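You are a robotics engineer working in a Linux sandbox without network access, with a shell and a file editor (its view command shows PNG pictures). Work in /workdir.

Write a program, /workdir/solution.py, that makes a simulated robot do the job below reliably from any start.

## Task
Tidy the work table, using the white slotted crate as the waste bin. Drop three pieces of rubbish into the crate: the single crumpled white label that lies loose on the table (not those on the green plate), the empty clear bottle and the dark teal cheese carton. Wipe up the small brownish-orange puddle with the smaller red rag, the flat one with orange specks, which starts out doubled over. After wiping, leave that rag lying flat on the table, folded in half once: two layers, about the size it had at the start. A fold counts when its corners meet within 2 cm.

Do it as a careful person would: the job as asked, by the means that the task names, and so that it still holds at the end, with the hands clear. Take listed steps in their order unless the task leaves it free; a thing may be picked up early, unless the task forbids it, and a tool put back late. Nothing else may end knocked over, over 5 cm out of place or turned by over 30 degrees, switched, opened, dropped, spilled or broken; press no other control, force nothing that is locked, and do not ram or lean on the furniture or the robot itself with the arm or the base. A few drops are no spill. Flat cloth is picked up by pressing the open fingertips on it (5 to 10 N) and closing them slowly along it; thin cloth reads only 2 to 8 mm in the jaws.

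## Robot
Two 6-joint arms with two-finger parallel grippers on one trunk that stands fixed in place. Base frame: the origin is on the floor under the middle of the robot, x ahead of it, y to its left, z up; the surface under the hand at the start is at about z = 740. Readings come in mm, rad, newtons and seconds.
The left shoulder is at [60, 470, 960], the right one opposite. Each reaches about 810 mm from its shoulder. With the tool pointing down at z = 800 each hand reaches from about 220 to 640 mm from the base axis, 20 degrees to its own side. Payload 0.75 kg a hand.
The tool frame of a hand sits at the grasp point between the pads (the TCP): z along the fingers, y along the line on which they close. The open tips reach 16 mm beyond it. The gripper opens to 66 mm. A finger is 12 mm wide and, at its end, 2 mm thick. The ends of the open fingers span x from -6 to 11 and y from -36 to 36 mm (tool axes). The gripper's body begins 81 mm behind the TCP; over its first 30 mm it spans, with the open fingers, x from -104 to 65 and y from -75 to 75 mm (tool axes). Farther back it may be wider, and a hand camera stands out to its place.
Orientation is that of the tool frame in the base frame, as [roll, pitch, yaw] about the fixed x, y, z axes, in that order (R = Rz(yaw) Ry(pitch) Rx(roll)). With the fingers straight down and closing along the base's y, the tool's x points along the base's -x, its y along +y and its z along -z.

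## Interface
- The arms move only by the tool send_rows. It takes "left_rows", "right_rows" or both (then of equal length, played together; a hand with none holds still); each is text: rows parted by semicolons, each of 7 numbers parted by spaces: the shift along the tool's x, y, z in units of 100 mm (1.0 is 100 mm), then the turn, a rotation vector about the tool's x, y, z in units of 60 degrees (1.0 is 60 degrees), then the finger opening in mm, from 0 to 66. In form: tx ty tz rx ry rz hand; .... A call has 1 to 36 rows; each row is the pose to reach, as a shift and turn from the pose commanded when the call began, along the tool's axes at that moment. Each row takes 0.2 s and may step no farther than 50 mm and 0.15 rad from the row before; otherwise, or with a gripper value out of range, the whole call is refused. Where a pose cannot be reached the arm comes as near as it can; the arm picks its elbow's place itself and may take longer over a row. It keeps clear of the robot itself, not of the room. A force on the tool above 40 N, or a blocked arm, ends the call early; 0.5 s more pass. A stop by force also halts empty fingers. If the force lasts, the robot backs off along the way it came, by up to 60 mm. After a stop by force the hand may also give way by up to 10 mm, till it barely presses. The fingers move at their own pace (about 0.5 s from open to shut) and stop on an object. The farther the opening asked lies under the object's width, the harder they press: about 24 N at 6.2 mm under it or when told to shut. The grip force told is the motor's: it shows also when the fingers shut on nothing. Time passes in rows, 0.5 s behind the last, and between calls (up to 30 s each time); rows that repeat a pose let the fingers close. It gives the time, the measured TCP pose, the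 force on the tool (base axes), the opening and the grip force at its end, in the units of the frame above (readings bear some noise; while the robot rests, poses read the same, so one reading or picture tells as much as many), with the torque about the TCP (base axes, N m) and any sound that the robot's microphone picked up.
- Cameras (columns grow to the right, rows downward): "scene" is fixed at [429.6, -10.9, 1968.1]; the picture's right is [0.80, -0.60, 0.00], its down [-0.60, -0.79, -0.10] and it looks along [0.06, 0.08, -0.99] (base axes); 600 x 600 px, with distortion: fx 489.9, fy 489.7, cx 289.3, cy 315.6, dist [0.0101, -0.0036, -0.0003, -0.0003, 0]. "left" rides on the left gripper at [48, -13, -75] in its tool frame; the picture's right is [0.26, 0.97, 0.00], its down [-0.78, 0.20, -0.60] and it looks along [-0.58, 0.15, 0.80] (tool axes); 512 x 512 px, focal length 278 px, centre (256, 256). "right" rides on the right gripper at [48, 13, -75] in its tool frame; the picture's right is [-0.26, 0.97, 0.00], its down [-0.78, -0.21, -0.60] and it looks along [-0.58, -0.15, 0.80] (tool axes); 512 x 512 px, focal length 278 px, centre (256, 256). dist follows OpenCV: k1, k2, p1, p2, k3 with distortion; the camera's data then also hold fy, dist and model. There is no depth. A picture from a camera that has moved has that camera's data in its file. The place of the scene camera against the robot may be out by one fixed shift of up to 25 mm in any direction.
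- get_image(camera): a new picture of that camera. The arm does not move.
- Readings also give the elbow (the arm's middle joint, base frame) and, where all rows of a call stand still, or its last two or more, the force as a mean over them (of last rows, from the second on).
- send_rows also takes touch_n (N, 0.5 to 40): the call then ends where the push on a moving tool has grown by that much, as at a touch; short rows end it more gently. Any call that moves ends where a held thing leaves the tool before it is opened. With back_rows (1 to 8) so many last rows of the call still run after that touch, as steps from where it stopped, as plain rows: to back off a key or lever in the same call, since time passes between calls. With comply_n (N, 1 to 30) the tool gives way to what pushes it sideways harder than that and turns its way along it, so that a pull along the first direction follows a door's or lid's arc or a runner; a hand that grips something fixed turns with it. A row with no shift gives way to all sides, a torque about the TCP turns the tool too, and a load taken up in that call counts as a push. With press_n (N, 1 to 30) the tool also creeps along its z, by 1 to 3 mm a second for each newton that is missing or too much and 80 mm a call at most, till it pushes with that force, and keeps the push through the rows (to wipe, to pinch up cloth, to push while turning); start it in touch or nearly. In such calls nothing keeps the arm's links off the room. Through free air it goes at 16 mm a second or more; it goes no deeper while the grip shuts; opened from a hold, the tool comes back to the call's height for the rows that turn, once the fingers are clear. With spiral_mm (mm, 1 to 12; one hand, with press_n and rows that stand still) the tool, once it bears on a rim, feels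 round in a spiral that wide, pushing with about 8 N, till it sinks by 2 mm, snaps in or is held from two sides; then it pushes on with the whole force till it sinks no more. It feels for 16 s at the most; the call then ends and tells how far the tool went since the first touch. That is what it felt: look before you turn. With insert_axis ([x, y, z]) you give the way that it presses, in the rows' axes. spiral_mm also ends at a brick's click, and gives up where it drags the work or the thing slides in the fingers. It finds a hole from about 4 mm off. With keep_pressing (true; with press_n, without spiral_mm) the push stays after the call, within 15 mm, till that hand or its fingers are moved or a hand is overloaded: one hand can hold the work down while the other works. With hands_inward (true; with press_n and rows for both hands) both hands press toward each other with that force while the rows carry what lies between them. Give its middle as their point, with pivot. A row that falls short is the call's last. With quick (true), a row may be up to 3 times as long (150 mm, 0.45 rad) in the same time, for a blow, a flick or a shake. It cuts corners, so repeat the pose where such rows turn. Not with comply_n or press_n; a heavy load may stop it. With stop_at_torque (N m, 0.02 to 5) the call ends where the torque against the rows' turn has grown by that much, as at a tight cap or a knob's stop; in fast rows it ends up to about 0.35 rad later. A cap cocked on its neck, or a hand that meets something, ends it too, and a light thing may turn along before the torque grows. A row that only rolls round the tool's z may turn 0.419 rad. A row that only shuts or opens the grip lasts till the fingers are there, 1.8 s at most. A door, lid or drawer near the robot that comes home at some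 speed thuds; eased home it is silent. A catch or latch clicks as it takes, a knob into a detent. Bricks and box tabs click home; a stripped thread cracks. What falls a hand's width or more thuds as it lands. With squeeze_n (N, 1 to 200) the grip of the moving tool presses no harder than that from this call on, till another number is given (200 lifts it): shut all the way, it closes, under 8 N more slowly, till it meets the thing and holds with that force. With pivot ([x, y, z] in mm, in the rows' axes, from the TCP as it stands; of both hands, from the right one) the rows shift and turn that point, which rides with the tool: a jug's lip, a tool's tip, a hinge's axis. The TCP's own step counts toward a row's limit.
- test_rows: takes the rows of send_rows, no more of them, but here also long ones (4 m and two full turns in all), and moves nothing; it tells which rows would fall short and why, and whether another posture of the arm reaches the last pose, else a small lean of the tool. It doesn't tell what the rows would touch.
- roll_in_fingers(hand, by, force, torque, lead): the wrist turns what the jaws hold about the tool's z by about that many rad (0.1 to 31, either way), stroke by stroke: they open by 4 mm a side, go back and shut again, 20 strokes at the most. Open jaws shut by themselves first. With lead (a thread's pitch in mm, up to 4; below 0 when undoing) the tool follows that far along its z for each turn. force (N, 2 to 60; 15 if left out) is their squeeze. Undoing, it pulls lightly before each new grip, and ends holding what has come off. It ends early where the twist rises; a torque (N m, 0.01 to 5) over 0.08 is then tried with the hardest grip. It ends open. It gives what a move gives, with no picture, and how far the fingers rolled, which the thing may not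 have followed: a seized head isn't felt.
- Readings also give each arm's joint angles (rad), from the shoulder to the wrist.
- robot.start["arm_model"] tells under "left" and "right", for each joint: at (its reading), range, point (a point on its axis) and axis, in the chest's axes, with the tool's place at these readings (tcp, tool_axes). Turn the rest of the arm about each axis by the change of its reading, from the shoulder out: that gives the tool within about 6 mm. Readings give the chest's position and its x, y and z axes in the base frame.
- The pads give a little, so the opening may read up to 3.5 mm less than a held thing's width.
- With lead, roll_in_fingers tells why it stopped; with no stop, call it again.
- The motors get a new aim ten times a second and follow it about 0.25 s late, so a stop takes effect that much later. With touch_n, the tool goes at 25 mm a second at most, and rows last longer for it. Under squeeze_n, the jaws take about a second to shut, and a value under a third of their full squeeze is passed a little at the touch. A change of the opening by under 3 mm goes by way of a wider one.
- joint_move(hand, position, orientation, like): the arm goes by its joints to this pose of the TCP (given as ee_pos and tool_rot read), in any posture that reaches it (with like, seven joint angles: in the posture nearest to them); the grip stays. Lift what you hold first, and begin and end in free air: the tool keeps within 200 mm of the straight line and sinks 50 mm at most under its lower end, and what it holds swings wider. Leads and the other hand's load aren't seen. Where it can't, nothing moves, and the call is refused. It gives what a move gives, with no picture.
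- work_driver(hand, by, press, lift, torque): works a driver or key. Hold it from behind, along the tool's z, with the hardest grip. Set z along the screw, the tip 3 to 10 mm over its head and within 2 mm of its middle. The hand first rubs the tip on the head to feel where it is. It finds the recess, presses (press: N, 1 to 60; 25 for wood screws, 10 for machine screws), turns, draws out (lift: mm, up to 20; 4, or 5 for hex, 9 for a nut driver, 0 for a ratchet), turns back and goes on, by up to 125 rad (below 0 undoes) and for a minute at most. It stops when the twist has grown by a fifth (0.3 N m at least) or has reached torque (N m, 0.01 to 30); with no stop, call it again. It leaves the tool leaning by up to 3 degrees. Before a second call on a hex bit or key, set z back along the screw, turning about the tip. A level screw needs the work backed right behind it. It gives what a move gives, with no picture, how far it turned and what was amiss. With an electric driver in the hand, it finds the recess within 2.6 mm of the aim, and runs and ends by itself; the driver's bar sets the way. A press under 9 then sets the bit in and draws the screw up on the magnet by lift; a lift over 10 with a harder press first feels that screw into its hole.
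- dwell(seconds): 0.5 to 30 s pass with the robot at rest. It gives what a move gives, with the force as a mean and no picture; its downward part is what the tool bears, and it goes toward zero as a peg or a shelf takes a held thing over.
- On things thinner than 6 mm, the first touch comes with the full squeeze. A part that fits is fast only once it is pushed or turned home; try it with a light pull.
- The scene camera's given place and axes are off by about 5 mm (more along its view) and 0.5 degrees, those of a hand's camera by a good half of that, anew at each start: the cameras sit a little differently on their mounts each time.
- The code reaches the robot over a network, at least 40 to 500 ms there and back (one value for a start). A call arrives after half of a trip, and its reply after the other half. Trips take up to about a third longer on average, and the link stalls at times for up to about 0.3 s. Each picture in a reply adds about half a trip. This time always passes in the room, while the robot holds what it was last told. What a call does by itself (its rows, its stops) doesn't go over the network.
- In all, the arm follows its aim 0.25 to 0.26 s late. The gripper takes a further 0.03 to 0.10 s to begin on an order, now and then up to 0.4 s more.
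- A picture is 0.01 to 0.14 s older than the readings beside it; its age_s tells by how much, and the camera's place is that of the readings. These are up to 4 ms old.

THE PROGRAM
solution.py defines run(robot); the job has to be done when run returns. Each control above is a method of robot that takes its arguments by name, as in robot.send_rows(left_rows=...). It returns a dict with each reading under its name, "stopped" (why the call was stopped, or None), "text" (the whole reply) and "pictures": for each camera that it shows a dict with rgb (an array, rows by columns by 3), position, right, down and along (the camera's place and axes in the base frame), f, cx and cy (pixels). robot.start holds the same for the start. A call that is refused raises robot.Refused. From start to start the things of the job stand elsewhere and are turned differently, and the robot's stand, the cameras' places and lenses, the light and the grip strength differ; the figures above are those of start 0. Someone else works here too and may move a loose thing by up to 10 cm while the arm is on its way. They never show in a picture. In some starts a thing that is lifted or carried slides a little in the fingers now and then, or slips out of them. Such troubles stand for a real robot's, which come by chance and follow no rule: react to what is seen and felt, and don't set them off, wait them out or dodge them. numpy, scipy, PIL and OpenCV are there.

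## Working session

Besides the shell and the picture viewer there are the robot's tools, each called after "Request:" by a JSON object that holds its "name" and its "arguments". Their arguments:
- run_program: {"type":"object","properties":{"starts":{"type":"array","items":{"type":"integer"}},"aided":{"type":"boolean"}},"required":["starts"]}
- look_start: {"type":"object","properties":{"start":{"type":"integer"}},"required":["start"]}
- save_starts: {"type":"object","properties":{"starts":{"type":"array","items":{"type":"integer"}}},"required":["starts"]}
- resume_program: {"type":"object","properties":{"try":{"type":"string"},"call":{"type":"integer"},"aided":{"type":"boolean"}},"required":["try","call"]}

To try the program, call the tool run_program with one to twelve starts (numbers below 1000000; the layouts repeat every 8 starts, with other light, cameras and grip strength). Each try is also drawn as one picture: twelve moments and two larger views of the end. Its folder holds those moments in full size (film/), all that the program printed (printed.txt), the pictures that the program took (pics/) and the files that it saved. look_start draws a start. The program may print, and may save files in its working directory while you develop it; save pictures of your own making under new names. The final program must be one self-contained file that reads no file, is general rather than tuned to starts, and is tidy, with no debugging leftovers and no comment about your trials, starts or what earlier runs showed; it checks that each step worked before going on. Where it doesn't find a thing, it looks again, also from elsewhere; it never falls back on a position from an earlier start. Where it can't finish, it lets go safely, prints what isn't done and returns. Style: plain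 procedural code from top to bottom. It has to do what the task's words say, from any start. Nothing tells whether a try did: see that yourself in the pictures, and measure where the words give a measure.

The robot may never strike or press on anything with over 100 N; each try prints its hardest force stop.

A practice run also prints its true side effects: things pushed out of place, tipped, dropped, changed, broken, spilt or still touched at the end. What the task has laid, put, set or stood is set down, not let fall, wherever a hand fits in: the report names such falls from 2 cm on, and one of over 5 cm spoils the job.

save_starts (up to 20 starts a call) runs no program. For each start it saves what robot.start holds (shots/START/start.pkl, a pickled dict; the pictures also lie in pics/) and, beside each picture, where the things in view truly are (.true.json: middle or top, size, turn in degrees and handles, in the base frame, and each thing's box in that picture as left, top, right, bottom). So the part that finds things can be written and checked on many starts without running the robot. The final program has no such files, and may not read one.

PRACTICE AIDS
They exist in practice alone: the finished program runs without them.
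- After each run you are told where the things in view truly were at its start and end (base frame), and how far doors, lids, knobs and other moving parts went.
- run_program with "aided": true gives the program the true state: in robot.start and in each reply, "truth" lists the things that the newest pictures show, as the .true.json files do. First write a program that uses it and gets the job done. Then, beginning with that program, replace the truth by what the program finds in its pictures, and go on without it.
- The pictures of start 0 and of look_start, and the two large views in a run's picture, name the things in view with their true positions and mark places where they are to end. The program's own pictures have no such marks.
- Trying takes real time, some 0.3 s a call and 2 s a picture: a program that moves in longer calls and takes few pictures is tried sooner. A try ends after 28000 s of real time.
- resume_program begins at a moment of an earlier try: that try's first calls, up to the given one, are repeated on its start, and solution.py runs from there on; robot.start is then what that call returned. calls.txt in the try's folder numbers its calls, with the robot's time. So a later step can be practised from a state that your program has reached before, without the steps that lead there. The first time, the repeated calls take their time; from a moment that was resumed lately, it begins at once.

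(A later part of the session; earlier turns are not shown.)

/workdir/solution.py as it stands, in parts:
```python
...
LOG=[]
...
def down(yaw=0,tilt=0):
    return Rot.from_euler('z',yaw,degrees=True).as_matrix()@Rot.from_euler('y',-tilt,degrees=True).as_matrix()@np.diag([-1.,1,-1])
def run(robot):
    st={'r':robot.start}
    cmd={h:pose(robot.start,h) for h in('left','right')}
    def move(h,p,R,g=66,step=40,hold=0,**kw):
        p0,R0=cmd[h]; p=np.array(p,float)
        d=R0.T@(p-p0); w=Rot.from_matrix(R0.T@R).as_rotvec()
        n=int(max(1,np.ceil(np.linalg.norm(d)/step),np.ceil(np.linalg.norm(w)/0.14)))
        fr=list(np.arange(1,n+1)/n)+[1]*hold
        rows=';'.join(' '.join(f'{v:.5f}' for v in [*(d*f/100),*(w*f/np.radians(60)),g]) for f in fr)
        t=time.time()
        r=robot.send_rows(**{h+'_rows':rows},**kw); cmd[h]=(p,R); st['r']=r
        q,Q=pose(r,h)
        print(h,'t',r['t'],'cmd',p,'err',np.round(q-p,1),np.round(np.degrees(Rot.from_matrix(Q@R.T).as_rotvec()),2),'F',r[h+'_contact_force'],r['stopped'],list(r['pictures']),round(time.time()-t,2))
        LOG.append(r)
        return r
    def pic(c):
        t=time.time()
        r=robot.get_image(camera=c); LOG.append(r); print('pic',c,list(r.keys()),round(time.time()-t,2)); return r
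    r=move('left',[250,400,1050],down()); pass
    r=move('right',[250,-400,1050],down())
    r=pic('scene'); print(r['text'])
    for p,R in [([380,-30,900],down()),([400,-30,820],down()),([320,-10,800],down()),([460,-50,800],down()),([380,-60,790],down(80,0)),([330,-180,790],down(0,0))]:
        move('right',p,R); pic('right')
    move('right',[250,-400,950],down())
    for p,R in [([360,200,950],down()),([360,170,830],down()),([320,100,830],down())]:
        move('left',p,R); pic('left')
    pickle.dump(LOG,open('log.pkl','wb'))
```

View /workdir/v/a.png

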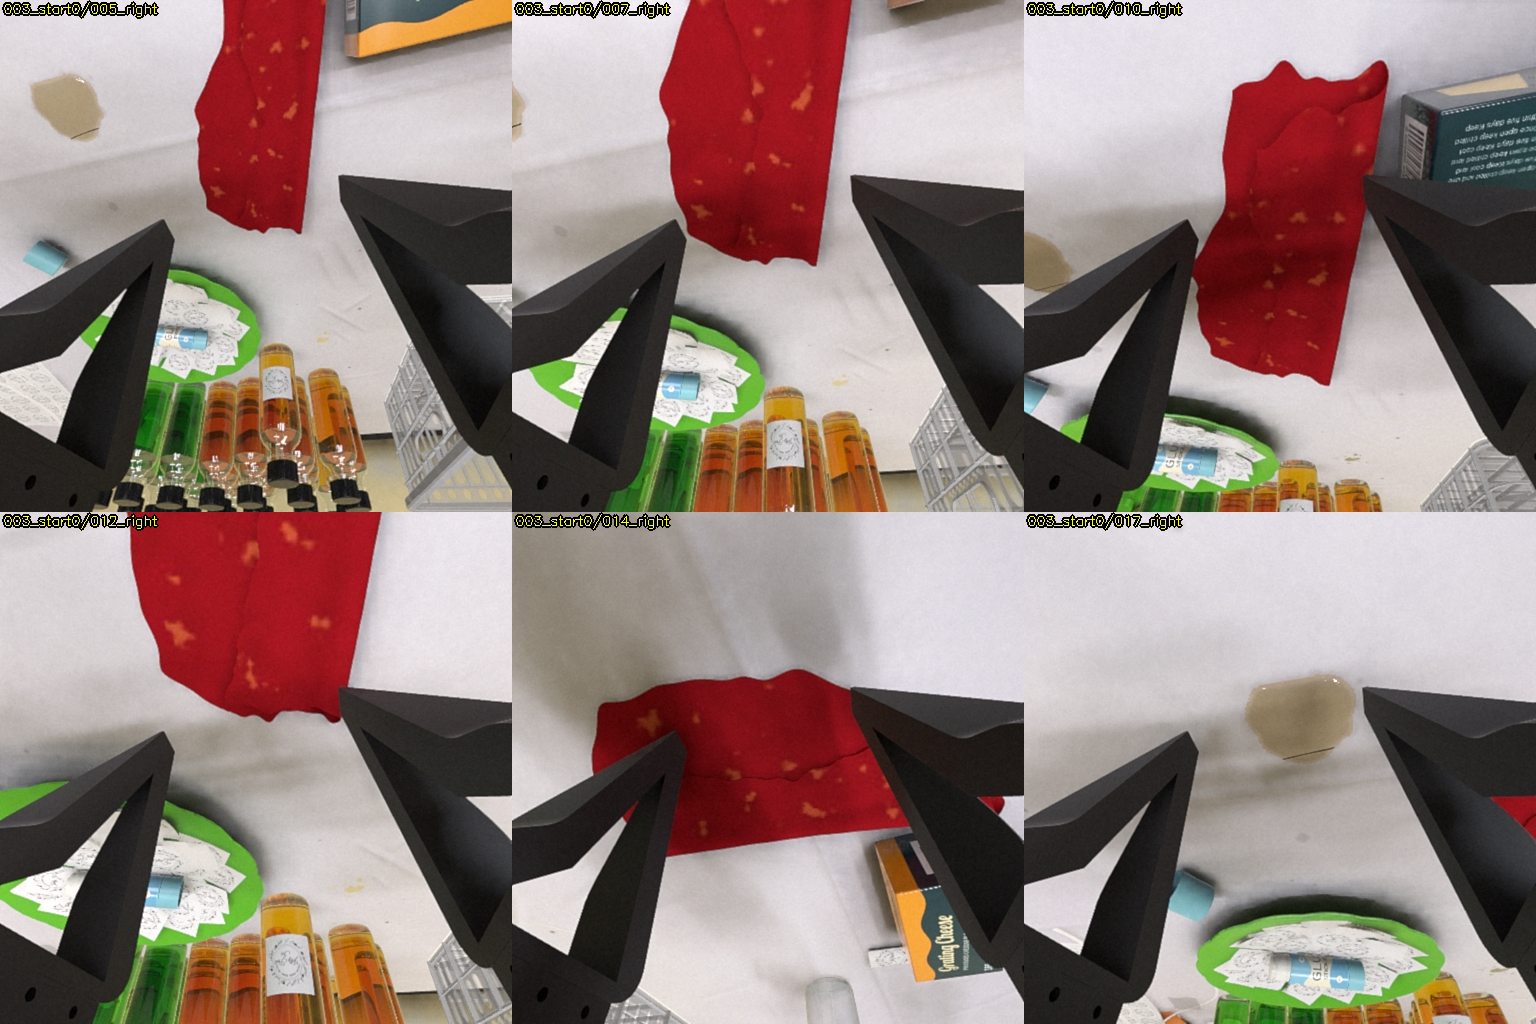

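```bash
cd /workdir; cat > vis.py <<'E'
import numpy as np,cv2,pickle
from scipy.spatial.transform import Rotation as Rot
def proj(c,P):
    P=np.asarray(P,float); d=P-c['position']; z=d@c['along']; x=d@c['right']/z; y=d@c['down']/z
    if 'dist' in c:
        k1,k2,p1,p2,k3=c['dist']; r2=x*x+y*y; s=1+k1*r2+k2*r2*r2+k3*r2**3
        x,y=x*s+2*p1*x*y+p2*(r2+2*x*x), y*s+p1*(r2+2*y*y)+2*p2*x*y
    return np.stack([c['cx']+c['f']*x,c['cy']+c.get('fy',c['f'])*y],-1)
def ortho(c,x0,x1,y0,y1,res,z=740):
    xs=np.arange(x1,x0,-res); ys=np.arange(y1,y0,-res)
    X,Y=np.meshgrid(xs,ys,indexing='ij'); P=np.stack([X,Y,np.full_like(X,z)],-1)
    uv=proj(c,P).astype(np.float32); uv[((P-c['position'])@c['along'])<1]=-10
    return cv2.remap(c['rgb'],uv[...,0],uv[...,1],cv2.INTER_CUBIC)
E
python3 -c "
from vis import *
L=pickle.load(open('runs/003_start0/log.pkl','rb'))
ims=[]
for r in L:
    for n,c in r['pictures'].items():
        if n=='left': continue
        o=ortho(c,250,520,-130,70,0.5).copy()
        o=np.clip(o.astype(float)*[1.3,1.3,1.3],0,255).astype(np.uint8)
        for p in [[278.0, -24.0, 740.0], [300.0, -20.0, 743.0], [465.0, -64.0, 744.0], [446.0, -92.0, 740.0],[490,-9,0],[279,32,0]]:
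            cv2.circle(o,(int((70-p[1])*2),int((520-p[0])*2)),3,(0,255,255),-1)
        ims.append(o[...,::-1])
        print(n,[ (t['name'],t.get('box')) for t in r['truth']][:6] if isinstance(r['truth'],list) else r['truth'].keys())
cv2.imwrite('v/a.png',np.vstack([np.hstack(ims[:3]),np.hstack(ims[3:6])]))
"
```

```text
scene [('crumpled label', None), ('slotted crate', None), ('empty bottle', None), ('cheese carton', None), ('small rag', None), ('white work table', None)]
right [('crumpled label', None), ('slotted crate', None), ('empty bottle', None), ('cheese carton', None), ('small rag', None), ('white work table', None)]
right [('crumpled label', None), ('slotted crate', None), ('empty bottle', None), ('cheese carton', None), ('small rag', None), ('white work table', None)]
right [('crumpled label', None), ('slotted crate', None), ('empty bottle', None), ('cheese carton', None), ('small rag', None), ('white work table', None)]
right [('crumpled label', None), ('slotted crate', None), ('empty bottle', None), ('cheese carton', None), ('small rag', None), ('white work table', None)]
right [('crumpled label', None), ('slotted crate', None), ('empty bottle', None), ('cheese carton', None), ('small rag', None), ('white work table', None)]
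right [('crumpled label', None), ('slotted crate', None), ('empty bottle', None), ('cheese carton', None), ('small rag', None), ('white work table', None)]
```

View /workdir/v/a.png

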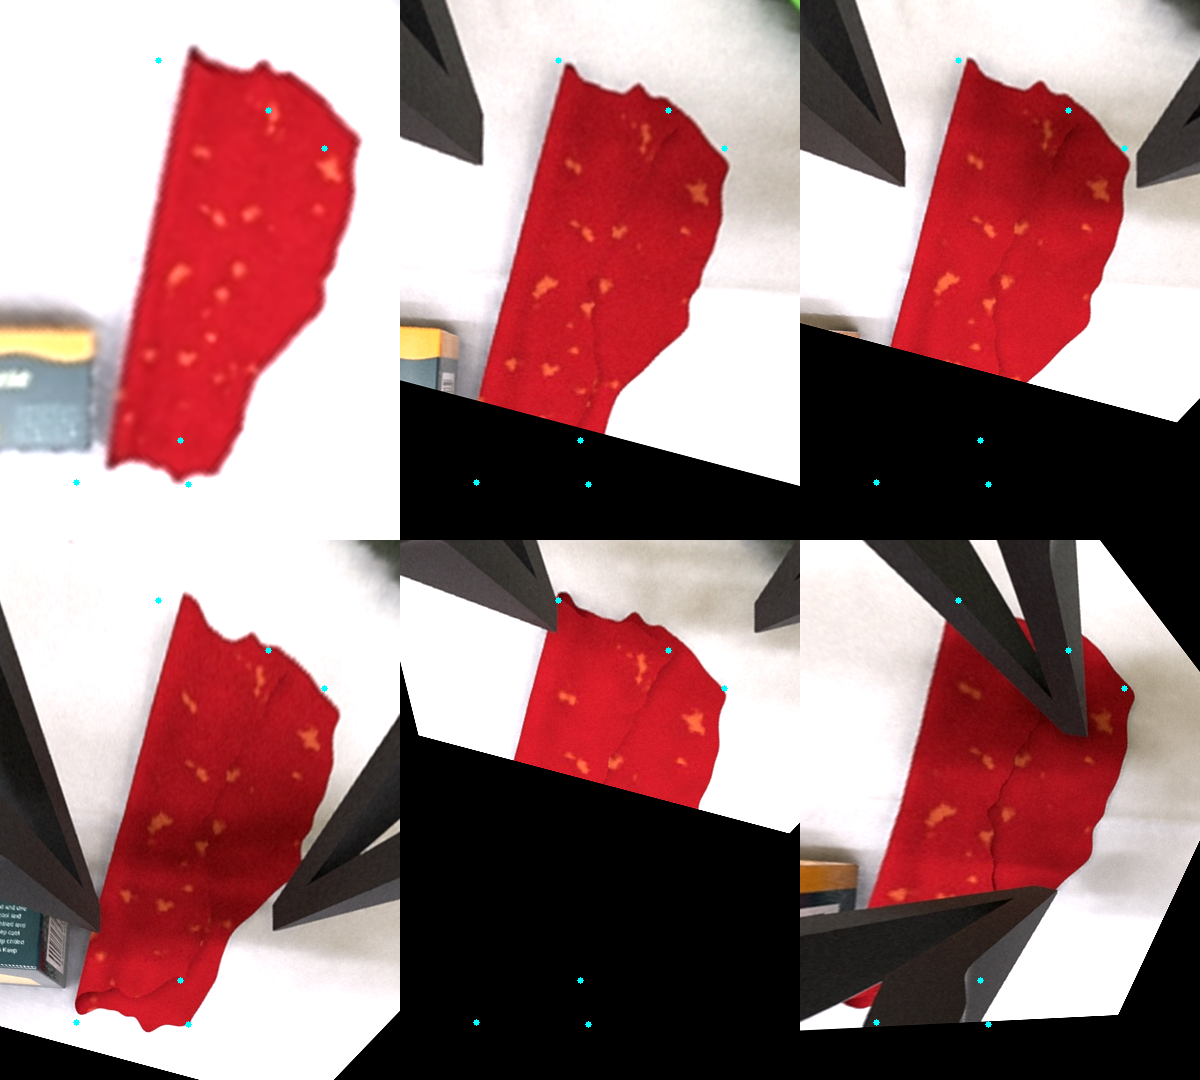

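```bash
cd /workdir; cat > pnp.py <<'E'
from vis import *
import json,itertools
from scipy.optimize import least_squares
def pts(t):
    if 'size' in t and 'centre' in t and t.get('tilt',0)==0:
        s=np.array(t['size'])/2; R=Rot.from_euler('z',t['yaw'],degrees=True).as_matrix()
        if t['name'] in('cheese carton',): pass
        elif t['name']=='slotted crate': s=s[[1,0,2]] if 0 else s
        return np.array([t['centre']+R@(s*k) for k in itertools.product((-1,1),repeat=3)])
for i in range(16):
    s=pickle.load(open(f'shots/{i}/start.pkl','rb'))
    for cn in('left','right','scene'):
        c=s['pictures'][cn]; T=json.load(open(f'shots/{i}/pics/000_{cn}.true.json'))['things']; W=c['rgb'].shape[0]
        obs=[(pts(t),np.array(t['box']),t['name']) for t in T if 'box' in t and pts(t) is not None]
        def res(x):
            d=dict(c); R=Rot.from_rotvec(np.radians(x[3:])).as_matrix(); d['position']=c['position']+x[:3]
            for k in('right','down','along'): d[k]=R@c[k]
            o=[]
            for P,b,n in obs:
                uv=proj(d,P); e=np.r_[uv.min(0),uv.max(0)]-b; o+=list(e[(b>1)&(b<W-2)])
            return np.r_[o,x[:3]/30,x[3:]/10]
        r=least_squares(res,np.zeros(6),loss='soft_l1')
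        print(i,cn,len(r.fun)-6,np.round(r.x,1),round(np.median(abs(r.fun[:-6])),2) if len(r.fun)>6 else '', end=' | ')
    print()
E
python3 pnp.py
```

```text
0 left 16 [ 19.1 -34.4  16.7   5.5   3.4   3.2] 4.71 | 0 right 14 [ 1.5  9.1  9.3 -2.  -0.   2.2] 1.08 | 0 scene 20 [-22.6  35.9  11.4  -1.   -0.7   0.6] 0.93 | 
1 left 16 [  8.7 -12.2  17.8   2.2   0.8  -0.5] 4.03 | 1 right 10 [ 3.5  7.5 23.4 -3.1  3.   0.7] 2.34 | 1 scene 16 [-20.4  27.1  34.6  -2.   -1.3  -1.8] 2.48 | 
2 left 15 [  1.6  91.5  41.1 -15.1   0.2  -4.9] 3.89 | 2 right 9 [ 8.7 11.8 41.9 -4.   0.2  4.1] 1.34 | 2 scene 16 [-28.5  32.9  13.1  -0.8  -1.7   0.2] 1.23 | 
3 left 16 [ 17.9 -51.3  33.2   7.8   3.9   4.6] 3.4 | 3 right 10 [ 6.1 -7.  12.  -2.1 -0.5 -0.8] 3.15 | 3 scene 16 [11.8 11.4 33.7 -0.9 -0.4 -0.3] 1.87 | 
4 left 12 [ 53.   41.8  48.4  -0.8   5.  -12.3] 2.13 | 4 right 0 [0. 0. 0. 0. 0. 0.]  | 4 scene 16 [ 1.8  6.8 23.6 -0.6 -0.7 -0.4] 0.65 | 
5 left 8 [  9.6 -45.3  18.6   3.5   5.1   2.3] 0.44 | 5 right 19 [-7.8 -4.3 -5.7  0.2 -2.   2.9] 1.28 | 5 scene 19 [-40.8 -46.5  58.8   3.4  -1.7   1. ] 1.82 | 
6 left 15 [ -0.5 -16.2  15.6   2.6  -1.5  -0.2] 0.96 | 6 right 10 [-132.9  -62.3   12.     4.8  -12.2  -10.1] 0.9 | 6 scene 15 [-59.1  14.2  58.4  -0.9  -3.2  -0.7] 3.37 | 
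7 left 15 [-62.8 173.7 -29.4 -20.4 -11.1  -2.3] 3.12 | 7 right 7 [-26.9 110.7  31.7 -15.   -1.5   0.5] 0.71 | 7 scene 15 [-44.4 -10.8  20.2   0.3  -1.4  -0.6] 0.45 | 
8 left 16 [ 18.6 -49.9  31.2   8.1   5.1   2.9] 3.62 | 8 right 14 [ 5.6  2.   5.1 -2.1 -0.5  2.3] 1.14 | 8 scene 19 [-53.5 -13.8  33.9   0.6  -3.    0.8] 1.31 | 
9 left 15 [52.6 10.9 73.7  3.5  6.5 -6.3] 3.91 | 9 right 9 [11.  -1.7 17.3 -3.7  2.9  1.5] 1.8 | 9 scene 16 [-11.1   9.7  39.5  -0.6  -1.3  -1.5] 2.28 | 
10 left 16 [-5.5 -7.6 12.5 -4.7  0.6  1.8] 1.51 | 10 right 11 [-31.6  80.3  23.  -12.6  -5.6   3.6] 0.92 | 10 scene 15 [ 5.1 47.8 53.8 -2.3 -0.7  0.6] 2.53 | 
11 left 16 [ 3.4  2.8 11.1  2.1  1.3  0. ] 4.08 | 11 right 10 [ 0.9 -7.9 10.9 -2.1 -0.5 -0.9] 2.92 | 11 scene 16 [-55.2  17.4  27.1  -1.2  -2.2  -0.8] 0.92 | 
12 left 15 [ 21.  103.   16.  -10.1  -1.1 -11. ] 3.84 | 12 right 9 [24.9 -4.7 95.4 -4.9  7.4 -0.3] 0.83 | 12 scene 15 [-18.5 -19.3  37.1   2.1  -1.    1. ] 1.06 | 
13 left 8 [-1.1  2.8 -1.7 -3.8  2.1  1. ] 0.45 | 13 right 15 [-135.3    8.5  -51.1   -0.8  -16.3   -1.6] 8.56 | 13 scene 15 [-28.8 -22.8  31.7   1.7  -0.9   0.3] 1.24 | 
14 left 18 [ 13.5 -17.9  33.7   3.1  -0.1   0.3] 4.76 | 14 right 14 [-22.1 -52.2 -42.3   8.   -6.1  -0. ] 2.57 | 14 scene 20 [-15.3   2.1  13.2   0.2  -1.3  -0.2] 1.95 | 
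15 left 16 [  0.9 -31.9   3.    7.1  -3.1   3.3] 3.07 | 15 right 11 [ 0.  -4.1 -3.8  1.7  1.7 -1. ] 0.7 | 15 scene 20 [-55.4  31.8  35.6  -1.1  -1.6  -0.1] 1.05 | 
```

```bash
cd /workdir; python3 - <<'E'
s=open('solution.py').read()
i=s.index("    r=move('left',[250,400,1050]")
s=s[:i].replace("        print(h,'t'","        r['cmd']=dict(cmd)\n        if 0: print(h,'t'").replace("print('pic',c,list(r.keys()),round(time.time()-t,2)); ","")+'''
    move('left',[250,400,1050],down()); move('right',[250,-400,1050],down()); pic('scene')
    rng=np.random.default_rng(1)
    for p,y,t in [([300,-60,1000],0,0),([380,-160,950],0,0),([350,-40,900],0,0),([340,-40,830],0,0),([420,-100,830],0,0),([380,-60,850],60,0),([400,-200,860],90,0),([380,-60,850],-50,0),([380,-30,850],50,25),([330,-100,850],0,-25),([450,-300,900],0,0),([300,-20,800],20,0)]:
        move('right',p,down(y,t),hold=2); pic('right')
    move('right',[250,-400,950],down())
    for p,y,t in [([300,100,1000],0,0),([330,130,950],0,0),([300,20,900],0,0),([320,20,830],0,0),([380,40,850],-60,10),([350,50,880],-90,0),([320,0,850],40,0),([300,140,840],0,0),([330,50,850],0,-25)]:
        move('left',p,down(y,t),hold=2); pic('left')
    pickle.dump(LOG,open('log.pkl','wb'))
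'''
open('solution.py','w').write(s)
E
```

```text
(no output)
```

Request:
{"name": "run_program", "arguments": {"starts": [0,8,16]}}

```text
start 0: the program ran to its end; ended at 59 s after 46 calls; force stops 0; side effects: none; picture: runs/004_start0/film.png
truly, at the start (base frame, mm): crumpled label middle [360.0, 200.0, 742.0], its own corners [[342.0, 220.0, 740.0], [338.0, 184.0, 742.0], [378.0, 180.0, 742.0], [382.0, 216.0, 740.0]], 100% lying open; slotted crate middle [785.0, 331.0, 812.0], turned -6.0 degrees; empty bottle middle [432.0, 248.0, 817.0], turned -44.0 degrees; cheese carton middle [320.0, 100.0, 757.0], turned -90.0 degrees; small rag middle [380.0, -20.0, 742.0], its own corners [[278.0, -24.0, 740.0], [300.0, -20.0, 743.0], [465.0, -64.0, 744.0], [446.0, -92.0, 740.0]], 69% lying open; white work table top [588.0, -83.0, 740.0], turned -90.0 degrees; bottle cap middle [432.0, 248.0, 888.0], turned -44.0 degrees; paper label middle [542.0, -141.0, 751.0], its own corners [[557.0, -165.0, 745.0], [565.0, -126.0, 748.0], [528.0, -119.0, 762.0], [518.0, -157.0, 753.0]], 100% lying open; paper label middle [526.0, -175.0, 750.0], its own corners [[505.0, -192.0, 756.0], [510.0, -152.0, 756.0], [548.0, -157.0, 746.0], [543.0, -197.0, 745.0]], 100% lying open; paper label middle [540.0, -151.0, 751.0], its own corners [[516.0, -141.0, 761.0], [552.0, -126.0, 752.0], [566.0, -162.0, 746.0], [528.0, -177.0, 749.0]], 100% lying open; glue cap middle [461.0, -271.0, 753.0], turned -56.0 degrees; paper label middle [537.0, -206.0, 748.0], its own corners [[516.0, -188.0, 753.0], [520.0, -228.0, 753.0], [559.0, -223.0, 746.0], [554.0, -184.0, 743.0]], 100% lying open; paper label middle [581.0, -115.0, 750.0], its own corners [[608.0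, -107.0, 750.0], [573.0, -89.0, 759.0], [554.0, -123.0, 751.0], [589.0, -141.0, 743.0]], 100% lying open; bottle cap middle [690.0, -64.0, 888.0], turned -94.0 degrees; paper label middle [585.0, -125.0, 749.0], its own corners [[605.0, -106.0, 751.0], [604.0, -145.0, 744.0], [564.0, -144.0, 746.0], [566.0, -105.0, 754.0]], 100% lying open; paper label middle [554.0, -193.0, 745.0], its own corners [[566.0, -219.0, 744.0], [529.0, -205.0, 750.0], [543.0, -167.0, 746.0], [580.0, -182.0, 743.0]], 100% lying open
truly, at the end (base frame, mm): crumpled label middle [360.0, 200.0, 742.0], its own corners [[342.0, 220.0, 740.0], [338.0, 184.0, 742.0], [378.0, 180.0, 742.0], [382.0, 216.0, 740.0]], 100% lying open; slotted crate middle [785.0, 331.0, 812.0], turned -6.0 degrees; empty bottle middle [432.0, 248.0, 817.0], turned -44.0 degrees; cheese carton middle [320.0, 100.0, 757.0], turned -90.0 degrees; small rag middle [380.0, -20.0, 742.0], its own corners [[278.0, -24.0, 740.0], [300.0, -20.0, 743.0], [465.0, -64.0, 744.0], [446.0, -92.0, 740.0]], 69% lying open; white work table top [588.0, -83.0, 740.0], turned -90.0 degrees; bottle cap middle [432.0, 248.0, 888.0], turned -44.0 degrees; large rag middle [320.0, -520.0, 751.0], its own corners [[279.0, -423.0, 740.0], [336.0, -616.0, 740.0], [389.0, -595.0, 740.0], [337.0, -420.0, 740.0]], 43% lying open; paper label middle [542.0, -141.0, 751.0], its own corners [[557.0, -165.0, 745.0], [565.0, -126.0, 748.0], [528.0, -119.0, 762.0], [518.0, -157.0, 753.0]], 100% lying open; paper label middle [540.0, -151.0, 751.0], its own corners [[516.0, -141.0, 761.0], [552.0, -126.0, 752.0], [566.0, -162.0, 746.0], [528.0, -177.0, 749.0]], 100% lying open; paper label middle [526.0, -175.0, 750.0], its own corners [[505.0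, -192.0, 756.0], [510.0, -152.0, 756.0], [548.0, -157.0, 746.0], [543.0, -197.0, 745.0]], 100% lying open; paper label middle [581.0, -115.0, 750.0], its own corners [[608.0, -107.0, 750.0], [573.0, -89.0, 759.0], [554.0, -123.0, 751.0], [589.0, -141.0, 743.0]], 100% lying open; glue cap middle [461.0, -271.0, 753.0], turned -56.0 degrees; paper label middle [585.0, -125.0, 749.0], its own corners [[605.0, -106.0, 751.0], [604.0, -145.0, 744.0], [564.0, -144.0, 746.0], [566.0, -105.0, 754.0]], 100% lying open; paper label middle [612.0, -111.0, 750.0], its own corners [[607.0, -85.0, 758.0], [584.0, -116.0, 749.0], [616.0, -138.0, 744.0], [640.0, -107.0, 752.0]], 100% lying open; paper label middle [567.0, -169.0, 746.0], its own corners [[545.0, -187.0, 746.0], [585.0, -191.0, 744.0], [589.0, -151.0, 745.0], [549.0, -148.0, 749.0]], 100% lying open

start 8: the program ran to its end; ended at 64 s after 46 calls; force stops 0; side effects: none; picture: runs/004_start8/film.png
truly, at the start (base frame, mm): crumpled label middle [360.0, 200.0, 742.0], its own corners [[342.0, 220.0, 740.0], [338.0, 183.0, 742.0], [378.0, 180.0, 742.0], [382.0, 216.0, 740.0]], 100% lying open; slotted crate middle [785.0, 331.0, 812.0], turned -6.0 degrees; empty bottle middle [432.0, 248.0, 817.0], turned -44.0 degrees; cheese carton middle [320.0, 100.0, 757.0], turned -90.0 degrees; small rag middle [380.0, -20.0, 742.0], its own corners [[278.0, -24.0, 740.0], [300.0, -20.0, 743.0], [465.0, -64.0, 744.0], [446.0, -92.0, 740.0]], 69% lying open; white work table top [587.0, -84.0, 740.0], turned -90.0 degrees; bottle cap middle [432.0, 248.0, 888.0], turned -44.0 degrees; paper label middle [542.0, -142.0, 751.0], its own corners [[557.0, -165.0, 745.0], [565.0, -126.0,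 748.0], [528.0, -120.0, 762.0], [518.0, -157.0, 753.0]], 100% lying open; paper label middle [526.0, -175.0, 750.0], its own corners [[505.0, -192.0, 756.0], [510.0, -153.0, 756.0], [548.0, -157.0, 746.0], [543.0, -197.0, 745.0]], 100% lying open; paper label middle [540.0, -152.0, 751.0], its own corners [[516.0, -141.0, 761.0], [552.0, -126.0, 752.0], [566.0, -163.0, 746.0], [528.0, -177.0, 749.0]], 100% lying open; glue cap middle [461.0, -271.0, 753.0], turned -57.0 degrees; paper label middle [537.0, -206.0, 748.0], its own corners [[516.0, -188.0, 753.0], [520.0, -228.0, 753.0], [559.0, -224.0, 746.0], [554.0, -184.0, 743.0]], 100% lying open; paper label middle [581.0, -115.0, 750.0], its own corners [[608.0, -107.0, 750.0], [573.0, -89.0, 759.0], [554.0, -123.0, 751.0], [589.0, -141.0, 743.0]], 100% lying open; bottle cap middle [690.0, -64.0, 888.0], turned -94.0 degrees; paper label middle [565.0, -163.0, 745.0], its own corners [[575.0, -189.0, 744.0], [591.0, -152.0, 744.0], [554.0, -137.0, 749.0], [539.0, -174.0, 748.0]], 100% lying open; paper label middle [585.0, -125.0, 749.0], its own corners [[605.0, -106.0, 751.0], [604.0, -145.0, 744.0], [564.0, -144.0, 746.0], [566.0, -105.0, 754.0]], 100% lying open
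truly, at the end (base frame, mm): crumpled label middle [360.0, 200.0, 742.0], its own corners [[342.0, 220.0, 740.0], [338.0, 183.0, 742.0], [378.0, 180.0, 742.0], [382.0, 216.0, 740.0]], 100% lying open; slotted crate middle [785.0, 331.0, 812.0], turned -6.0 degrees; empty bottle middle [432.0, 248.0, 817.0], turned -44.0 degrees; cheese carton middle [320.0, 100.0, 757.0], turned -90.0 degrees; small rag middle [380.0, -20.0, 742.0], its own corners [[278.0, -24.0, 740.0], [300.0, -20.0, 743.0], [465.0, -64.0, 744.0], [446.0, -92.0, 740.0]], 69% lying open; white work table top [587.0, -84.0, 740.0], turned -90.0 degrees; bottle cap middle [432.0, 248.0, 888.0], turned -44.0 degrees; large rag middle [320.0, -520.0, 751.0], its own corners [[279.0, -423.0, 740.0], [336.0, -616.0, 740.0], [389.0, -596.0, 740.0], [337.0, -421.0, 740.0]], 43% lying open; paper label middle [542.0, -142.0, 751.0], its own corners [[557.0, -165.0, 745.0], [565.0, -126.0, 748.0], [528.0, -120.0, 762.0], [518.0, -157.0, 753.0]], 100% lying open; paper label middle [540.0, -152.0, 751.0], its own corners [[516.0, -141.0, 761.0], [552.0, -126.0, 752.0], [566.0, -163.0, 746.0], [528.0, -177.0, 749.0]], 100% lying open; paper label middle [526.0, -175.0, 750.0], its own corners [[505.0, -192.0, 756.0], [510.0, -153.0, 756.0], [548.0, -157.0, 746.0], [543.0, -197.0, 745.0]], 100% lying open; glue cap middle [461.0, -271.0, 753.0], turned -57.0 degrees; paper label middle [581.0, -115.0, 750.0], its own corners [[608.0, -107.0, 750.0], [573.0, -89.0, 759.0], [554.0, -123.0, 751.0], [589.0, -141.0, 743.0]], 100% lying open; paper label middle [585.0, -125.0, 749.0], its own corners [[605.0, -106.0, 751.0], [604.0, -145.0, 744.0], [564.0, -144.0, 746.0], [566.0, -105.0, 754.0]], 100% lying open;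 paper label middle [565.0, -163.0, 745.0], its own corners [[575.0, -189.0, 744.0], [591.0, -152.0, 744.0], [554.0, -137.0, 749.0], [539.0, -174.0, 748.0]], 100% lying open; paper label middle [612.0, -111.0, 750.0], its own corners [[607.0, -85.0, 758.0], [584.0, -116.0, 749.0], [616.0, -139.0, 744.0], [640.0, -107.0, 752.0]], 100% lying open

start 16: the program ran to its end; ended at 65 s after 46 calls; force stops 0; side effects: none; picture: runs/004_start16/film.png
truly, at the start (base frame, mm): crumpled label middle [360.0, 200.0, 742.0], its own corners [[342.0, 220.0, 740.0], [338.0, 184.0, 742.0], [378.0, 180.0, 742.0], [382.0, 216.0, 740.0]], 100% lying open; slotted crate middle [785.0, 331.0, 812.0], turned -6.0 degrees; empty bottle middle [432.0, 248.0, 817.0], turned -44.0 degrees; cheese carton middle [320.0, 100.0, 757.0], turned -90.0 degrees; small rag middle [380.0, -20.0, 742.0], its own corners [[278.0, -24.0, 740.0], [300.0, -20.0, 743.0], [465.0, -64.0, 744.0], [446.0, -92.0, 740.0]], 69% lying open; white work table top [588.0, -83.0, 740.0], turned -90.0 degrees; bottle cap middle [432.0, 248.0, 888.0], turned -44.0 degrees; glue cap middle [461.0, -271.0, 753.0], turned -56.0 degrees; paper label middle [526.0, -175.0, 750.0], its own corners [[505.0, -192.0, 756.0], [510.0, -152.0, 756.0], [548.0, -157.0, 746.0], [543.0, -197.0, 745.0]], 100% lying open; paper label middle [542.0, -141.0, 751.0], its own corners [[557.0, -165.0, 745.0], [565.0, -126.0, 748.0], [528.0, -119.0, 762.0], [518.0, -157.0, 753.0]], 100% lying open; paper label middle [540.0, -151.0, 751.0], its own corners [[516.0, -141.0, 761.0], [552.0, -126.0, 752.0], [566.0, -162.0, 746.0], [528.0, -177.0, 749.0]], 100% lying open; paper label middle [537.0, -206.0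, 748.0], its own corners [[516.0, -188.0, 753.0], [520.0, -228.0, 753.0], [559.0, -223.0, 746.0], [554.0, -184.0, 743.0]], 100% lying open; paper label middle [545.0, -218.0, 748.0], its own corners [[521.0, -204.0, 751.0], [531.0, -242.0, 753.0], [569.0, -233.0, 746.0], [559.0, -194.0, 745.0]], 100% lying open; paper label middle [565.0, -163.0, 745.0], its own corners [[575.0, -189.0, 744.0], [591.0, -152.0, 744.0], [554.0, -137.0, 749.0], [539.0, -174.0, 748.0]], 100% lying open; paper label middle [554.0, -193.0, 745.0], its own corners [[566.0, -219.0, 744.0], [529.0, -205.0, 750.0], [543.0, -167.0, 746.0], [580.0, -182.0, 743.0]], 100% lying open; paper label middle [581.0, -115.0, 750.0], its own corners [[608.0, -107.0, 750.0], [573.0, -89.0, 759.0], [554.0, -123.0, 751.0], [589.0, -141.0, 743.0]], 100% lying open
truly, at the end (base frame, mm): crumpled label middle [360.0, 200.0, 742.0], its own corners [[342.0, 220.0, 740.0], [338.0, 184.0, 742.0], [378.0, 180.0, 742.0], [382.0, 216.0, 740.0]], 100% lying open; slotted crate middle [785.0, 331.0, 812.0], turned -6.0 degrees; empty bottle middle [432.0, 248.0, 817.0], turned -44.0 degrees; cheese carton middle [320.0, 100.0, 757.0], turned -90.0 degrees; small rag middle [380.0, -20.0, 742.0], its own corners [[278.0, -24.0, 740.0], [300.0, -20.0, 743.0], [465.0, -64.0, 744.0], [446.0, -92.0, 740.0]], 69% lying open; white work table top [588.0, -83.0, 740.0], turned -90.0 degrees; bottle cap middle [432.0, 248.0, 888.0], turned -44.0 degrees; large rag middle [320.0, -520.0, 751.0], its own corners [[279.0, -423.0, 740.0], [336.0, -616.0, 740.0], [389.0, -595.0, 740.0], [337.0, -420.0, 740.0]], 43% lying open; paper label middle [542.0, -141.0, 751.0], its own corners [[557.0, -165.0, 745.0], [565.0, -126.0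, 748.0], [528.0, -119.0, 762.0], [518.0, -157.0, 753.0]], 100% lying open; paper label middle [540.0, -151.0, 751.0], its own corners [[516.0, -141.0, 761.0], [552.0, -126.0, 752.0], [566.0, -162.0, 746.0], [528.0, -177.0, 749.0]], 100% lying open; paper label middle [526.0, -175.0, 750.0], its own corners [[505.0, -192.0, 756.0], [510.0, -152.0, 756.0], [548.0, -157.0, 746.0], [543.0, -197.0, 745.0]], 100% lying open; paper label middle [581.0, -115.0, 750.0], its own corners [[608.0, -107.0, 750.0], [573.0, -89.0, 759.0], [554.0, -123.0, 751.0], [589.0, -141.0, 743.0]], 100% lying open; glue cap middle [461.0, -271.0, 753.0], turned -56.0 degrees; paper label middle [585.0, -125.0, 749.0], its own corners [[605.0, -106.0, 751.0], [604.0, -145.0, 744.0], [564.0, -144.0, 746.0], [566.0, -105.0, 754.0]], 100% lying open; paper label middle [565.0, -163.0, 745.0], its own corners [[575.0, -189.0, 744.0], [591.0, -152.0, 744.0], [554.0, -137.0, 749.0], [539.0, -174.0, 748.0]], 100% lying open; paper label middle [612.0, -111.0, 750.0], its own corners [[607.0, -85.0, 758.0], [584.0, -116.0, 749.0], [616.0, -138.0, 744.0], [640.0, -107.0, 752.0]], 100% lying open
```

```bash
cd /workdir; cat > ba.py <<'E'
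from vis import *
from scipy.optimize import least_squares
from scipy.sparse import lil_matrix
import sys
def feats(c,res=0.8):
    x0,x1,y0,y1=180,800,-650,400
    o=ortho(c,x0,x1,y0,y1,res,743)
    d=dict(c); m=(cv2.GaussianBlur(c['rgb'],(0,0),1.5).max(2)>85).astype(np.uint8)*255
    m=cv2.morphologyEx(m,cv2.MORPH_CLOSE,np.ones((21,21))); m=cv2.erode(m,np.ones((13,13))); m[:5]=0;m[-5:]=0;m[:,:5]=0;m[:,-5:]=0
    d['rgb']=m; mm=ortho(d,x0,x1,y0,y1,res,743)
    g=o[...,1]
    k,de=cv2.SIFT_create(contrastThreshold=0.012).detectAndCompute(g,(mm>200).astype(np.uint8))
    P=np.array([[x1-p.pt[1]*res,y1-p.pt[0]*res,743] for p in k]); ang=np.array([p.angle for p in k])
    return P,proj(c,P),de,ang
def adj(c,x,tcp):
    d=dict(c); R=Rot.from_rotvec(np.radians(x[3:])).as_matrix(); d['position']=tcp+x[:3]+R@(c['position']-tcp)
    for k in('right','down','along'): d[k]=R@c[k]
    return d
def load(run):
    L=pickle.load(open(run+'/log.pkl','rb')); V=[]
    for r in L:
        if 't' in r: last=r
        for n,c in r['pictures'].items():
            if n!='scene': V.append(dict(c=c,h=n,r=last,tcp=np.array(last[n+'_ee_pos']),run=run))
    return V
if __name__=='__main__':
    V=sum([load(r) for r in sys.argv[1:]],[])
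    for v in V: v['f']=feats(v['c'])
    par={}
    def find(a):
        while par.setdefault(a,a)!=a: a=par[a]
        return a
    bf=cv2.BFMatcher()
    for i,a in enumerate(V):
        for j,b in enumerate(V[:i]):
            D=np.linalg.norm(a['f'][0][:,None]-b['f'][0][None],axis=2)<45
            D&=abs((a['f'][3][:,None]-b['f'][3][None]+180)%360-180)<25
            ms=[m[0] for m in bf.knnMatch(a['f'][2],b['f'][2],2,mask=D.astype(np.uint8)) if len(m)==2 and m[0].distance<0.65*m[1].distance and m[0].distance<220]
            if len(ms)<10: continue
            A=a['f'][0][[m.queryIdx for m in ms],:2];B=b['f'][0][[m.trainIdx for m in ms],:2]
            H,inl=cv2.findHomography(A,B,cv2.RANSAC,2.0)
            if inl is None or inl.sum()<9: continue
            for m,o in zip(ms,inl[:,0]):
                if o: par[find((i,m.queryIdx))]=find((j,m.trainIdx))
    tr={}
    for a in list(par): tr.setdefault(find(a),[]).append(a)
    tr=[t for t in tr.values() if len(t)>=3 and len({a[0] for a in t})>=0.9*len(t)]
    print(len(tr),'tracks')
    ob=np.array([(k,i,*V[i]['f'][1][j]) for k,t in enumerate(tr) for i,j in t]); K=ob[:,0].astype(int); I=ob[:,1].astype(int)
    P0=np.array([np.median([V[i]['f'][0][j] for i,j in t],0) for t in tr]); n=len(V)
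    def res(x):
        X=x[:6*n].reshape(n,6); P=x[6*n:].reshape(-1,3); e=np.zeros((len(ob),2))
        for i,v in enumerate(V): e[I==i]=proj(adj(v['c'],X[i],v['tcp']),P[K[I==i]])-ob[I==i,2:]
        return np.r_[e.ravel(),(X/[10,10,10,6,6,6]).ravel(),(P[:,2]-742)/3]
    S=lil_matrix((2*len(ob)+6*n+len(tr),6*n+3*len(tr)))
    for o,(k,i) in enumerate(zip(K,I)): S[2*o:2*o+2,6*i:6*i+6]=1; S[2*o:2*o+2,6*n+3*k:6*n+3*k+3]=1
    for i in range(6*n): S[2*len(ob)+i,i]=1
    for k in range(len(tr)): S[2*len(ob)+6*n+k,6*n+3*k+2]=1
    r=least_squares(res,np.r_[np.zeros(6*n),P0.ravel()],jac_sparsity=S,loss='cauchy',x_scale='jac',max_nfev=150)
    X=r.x[:6*n].reshape(n,6); P=r.x[6*n:].reshape(-1,3)
    print(np.median(abs(r.fun[:2*len(ob)])),r.nfev)
    for i,v in enumerate(V):
        v['x']=X[i]; v['n']=(I==i).sum()
    pickle.dump((V,P,tr),open('ba.pkl','wb'))
    for v in V:
        h=v['h']; print(v['run'][-2:],h[0],v['tcp'].round().astype(int),np.round(v['r'][h+'_joint angles'],1)[[0,1,3,4,5,6]],v['n'],v['x'].round(1))
E
time python3 ba.py runs/004_start0 runs/004_start8 runs/004_start16 | sed 's/  */ /g'
```

```text
2984 tracks
2.2316613193035835 28
t0 r [ 302 -62 1005] [1. 0.4 1.2 0. 1.5 1. ] 517 [ 0. 0. 0. 0. -0. 0.]
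t0 r [ 380 -160 941] [0.8 0.4 1.5 0. 1.3 0.8] 390 [-0. 0. -0. 0. 0. 0.]
t0 r [349 -41 905] [1. 0.6 1.2 0. 1.3 1. ] 422 [ 0. 0. 0. 0. -0. 0.]
t0 r [340 -38 840] [1. 0.7 1.3 0. 1.2 1. ] 375 [ 0. 0. -0. 0. 0. 0.]
t0 r [419 -99 834] [0.8 0.7 1.3 0. 1.2 0.8] 414 [-0. 0. -0. 0. 0. 0.]
t0 r [380 -61 849] [ 0.9 0.7 1.2 0. 1.2 -0.1] 274 [-0. 0. 0. 0. 0. 0.]
t0 r [ 398 -198 850] [ 0.7 0.4 1.7 0. 1. -0.9] 184 [-0. -0. -0. -0. 0. 0.]
t0 r [380 -60 854] [0.9 0.7 1.2 0. 1.2 1.8] 307 [ 0. 0. 0. -0. -0. 0.]
t0 r [378 -31 837] [ 1. 0.6 1.6 -0.1 0.6 0.1] 201 [-0. 0. -0. 0. 0. 0.]
t0 r [329 -98 854] [0.8 0.7 1.3 0.3 1.5 0.7] 232 [-0. 0. -0. 0. 0. 0.]
t0 r [ 447 -298 890] [0.4 0.4 1.7 0. 1.1 0.4] 152 [-0. 0. -0. 0. 0. 0.]
t0 r [300 -22 805] [1.1 0.7 1.3 0. 1.1 0.7] 211 [ 0. 0. 0. 0. -0. 0.]
t0 l [ 299 102 1003] [ 1. 0.3 1.4 -0. 1.5 1. ] 305 [ 0. 0. 0. 0. -0. -0.]
t0 l [330 128 955] [ 0.9 0.3 1.5 -0. 1.3 0.9] 293 [ 0. 0. -0. 0. -0. -0.]
t0 l [302 20 901] [ 1.1 0.6 1.2 -0. 1.3 1.1] 301 [ 0. -0. -0. -0. -0. -0.]
t0 l [320 18 833] [ 1. 0.7 1.2 -0. 1.2 1. ] 258 [ 0. -0. -0. -0. 0. -0.]
t0 l [378 42 835] [ 0.9 0.7 1.3 0. 1. -0.1] 158 [ 0. 0. -0. 0. 0. 0.]
t0 l [349 55 863] [ 1. 0.7 1.2 0. 1.3 -0.6] 180 [ 0. 0. -0. 0. 0. -0.]
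t0 l [322 2 853] [ 1.1 0.8 1.1 -0. 1.3 1.8] 268 [-0. 0. -0. -0. 0. 0.]
t0 l [299 140 831] [0.9 0.4 1.8 0. 0.9 0.9] 130 [-0. 0. -0. -0. 0. 0.]
t0 l [330 48 852] [0.9 0.8 1. 0.3 1.6 0.8] 90 [ 0. 0. -0. 0. -0. -0.]
t8 r [ 300 -62 1005] [1. 0.4 1.2 0. 1.5 1. ] 582 [ 0. -0. 0. -0. -0. -0.]
t8 r [ 378 -158 940] [0.8 0.4 1.5 0. 1.3 0.8] 399 [ 0. -0. 0. -0. -0. -0.]
t8 r [350 -40 904] [1. 0.6 1.2 0. 1.3 1. ] 462 [ 0. -0. 0. -0. -0. -0.]
t8 r [342 -37 839] [1. 0.7 1.3 0. 1.2 1. ] 395 [ 0. -0. 0. -0. -0. 0.]
t8 r [419 -97 832] [0.8 0.7 1.3 0. 1.2 0.8] 393 [ 0. -0. 0. -0. -0. -0.]
t8 r [379 -61 845] [ 0.9 0.7 1.2 0. 1.2 -0.1] 281 [ 0. -0. 0. 0. -0. -0.]
t8 r [ 397 -199 850] [ 0.7 0.4 1.7 0. 1. -0.9] 173 [-0. -0. -0. -0. 0. 0.]
t8 r [380 -59 854] [0.9 0.7 1.2 0. 1.2 1.8] 338 [-0. -0. 0. -0. -0. -0.]
t8 r [378 -30 836] [ 1. 0.6 1.6 -0.1 0.6 0.1] 189 [ 0. -0. 0. 0. -0. -0.]
t8 r [329 -98 854] [0.8 0.7 1.3 0.3 1.5 0.7] 238 [ 0. 0. 0. -0. -0. 0.]
t8 r [ 449 -297 888] [0.4 0.4 1.7 0. 1.1 0.4] 160 [ 0. -0. 0. -0. -0. -0.]
t8 r [300 -17 803] [1.1 0.7 1.3 0. 1.1 0.7] 230 [ 0. -0. 0. 0. -0. -0.]
t8 l [ 299 103 1001] [ 1. 0.3 1.4 -0. 1.5 1. ] 325 [ 0. 0. 0. 0. -0. 0.]
t8 l [329 130 956] [ 0.9 0.3 1.5 -0. 1.3 0.9] 339 [ 0. 0. 0. 0. -0. 0.]
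t8 l [300 21 902] [ 1.1 0.6 1.2 -0. 1.3 1.1] 241 [-0. 0. 0. 0. 0. 0.]
t8 l [320 19 835] [ 1.1 0.7 1.2 -0. 1.2 1. ] 255 [-0. -0. -0. 0. -0. 0.]
t8 l [378 42 833] [ 0.9 0.7 1.3 0. 1. -0.1] 132 [ 0. 0. -0. -0. -0. 0.]
t8 l [349 54 862] [ 1. 0.7 1.3 -0. 1.3 -0.6] 170 [ 0. 0. 0. -0. -0. 0.]
t8 l [322 3 852] [ 1.1 0.8 1.1 -0. 1.3 1.8] 217 [-0. 0. 0. 0. -0. 0.]
t8 l [297 141 831] [ 0.9 0.4 1.8 -0. 0.9 0.9] 92 [-0. 0. 0. 0. -0. 0.]
t8 l [330 51 852] [0.9 0.8 1. 0.3 1.6 0.8] 101 [ 0. 0. -0. 0. -0. -0.]
16 r [300 -62 999] [1. 0.4 1.2 0. 1.5 1. ] 583 [ 0. -0. 0. -0. -0. -0.]
16 r [ 380 -160 940] [0.8 0.4 1.5 0. 1.3 0.8] 332 [-0. -0. -0. -0. 0. -0.]
16 r [349 -44 905] [1. 0.6 1.2 0. 1.3 1. ] 452 [ 0. -0. 0. -0. -0. 0.]
16 r [343 -40 841] [1. 0.7 1.3 0. 1.2 1. ] 394 [0. 0. 0. 0. 0. 0.]
16 r [ 418 -100 835] [0.8 0.7 1.3 0. 1.2 0.8] 289 [-0. -0. -0. -0. 0. -0.]
16 r [380 -60 851] [ 0.9 0.7 1.2 0. 1.2 -0.1] 243 [ 0. -0. -0. -0. 0. -0.]
16 r [ 398 -198 848] [ 0.7 0.4 1.7 0. 1. -0.9] 189 [-0. -0. -0. -0. 0. -0.]
16 r [381 -60 855] [0.9 0.7 1.2 0. 1.2 1.8] 295 [-0. -0. -0. 0. 0. -0.]
16 r [378 -32 837] [ 1. 0.6 1.6 -0.1 0.6 0.1] 191 [ 0. -0. -0. -0. 0. -0.]
16 r [330 -99 853] [0.8 0.7 1.3 0.3 1.5 0.7] 146 [-0. 0. -0. 0. 0. 0.]
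16 r [ 448 -296 888] [0.4 0.4 1.7 0. 1.1 0.4] 108 [-0. -0. -0. -0. 0. -0.]
16 r [301 -18 805] [1.1 0.7 1.3 0. 1.1 0.7] 240 [ 0. 0. -0. -0. 0. 0.]
16 l [300 106 999] [ 1. 0.3 1.4 -0. 1.5 1. ] 403 [-0. 0. -0. 0. 0. -0.]
16 l [332 131 955] [ 0.9 0.3 1.5 -0. 1.3 0.9] 385 [-0. 0. -0. -0. 0. -0.]
16 l [303 22 901] [ 1.1 0.6 1.2 -0. 1.3 1.1] 310 [-0. -0. -0. -0. 0. -0.]
16 l [321 19 836] [ 1. 0.7 1.2 -0. 1.2 1.1] 282 [-0. -0. -0. -0. 0. -0.]
16 l [378 43 835] [ 0.9 0.7 1.3 0. 1. -0.1] 159 [-0. 0. -0. 0. 0. -0.]
16 l [349 53 864] [ 1. 0.7 1.2 -0. 1.3 -0.6] 187 [-0. 0. -0. 0. 0. -0.]
16 l [322 1 851] [ 1.1 0.8 1.1 -0. 1.3 1.8] 272 [-0. -0. -0. -0. 0. -0.]
16 l [297 143 829] [ 0.9 0.4 1.8 -0. 0.9 1. ] 158 [-0. -0. -0. 0. 0. -0.]
16 l [332 51 853] [0.9 0.8 1. 0.3 1.6 0.8] 89 [-0. -0. -0. -0. 0. -0.]
real	4m40.318s
user	4m10.945s
sys	0m38.258s
```

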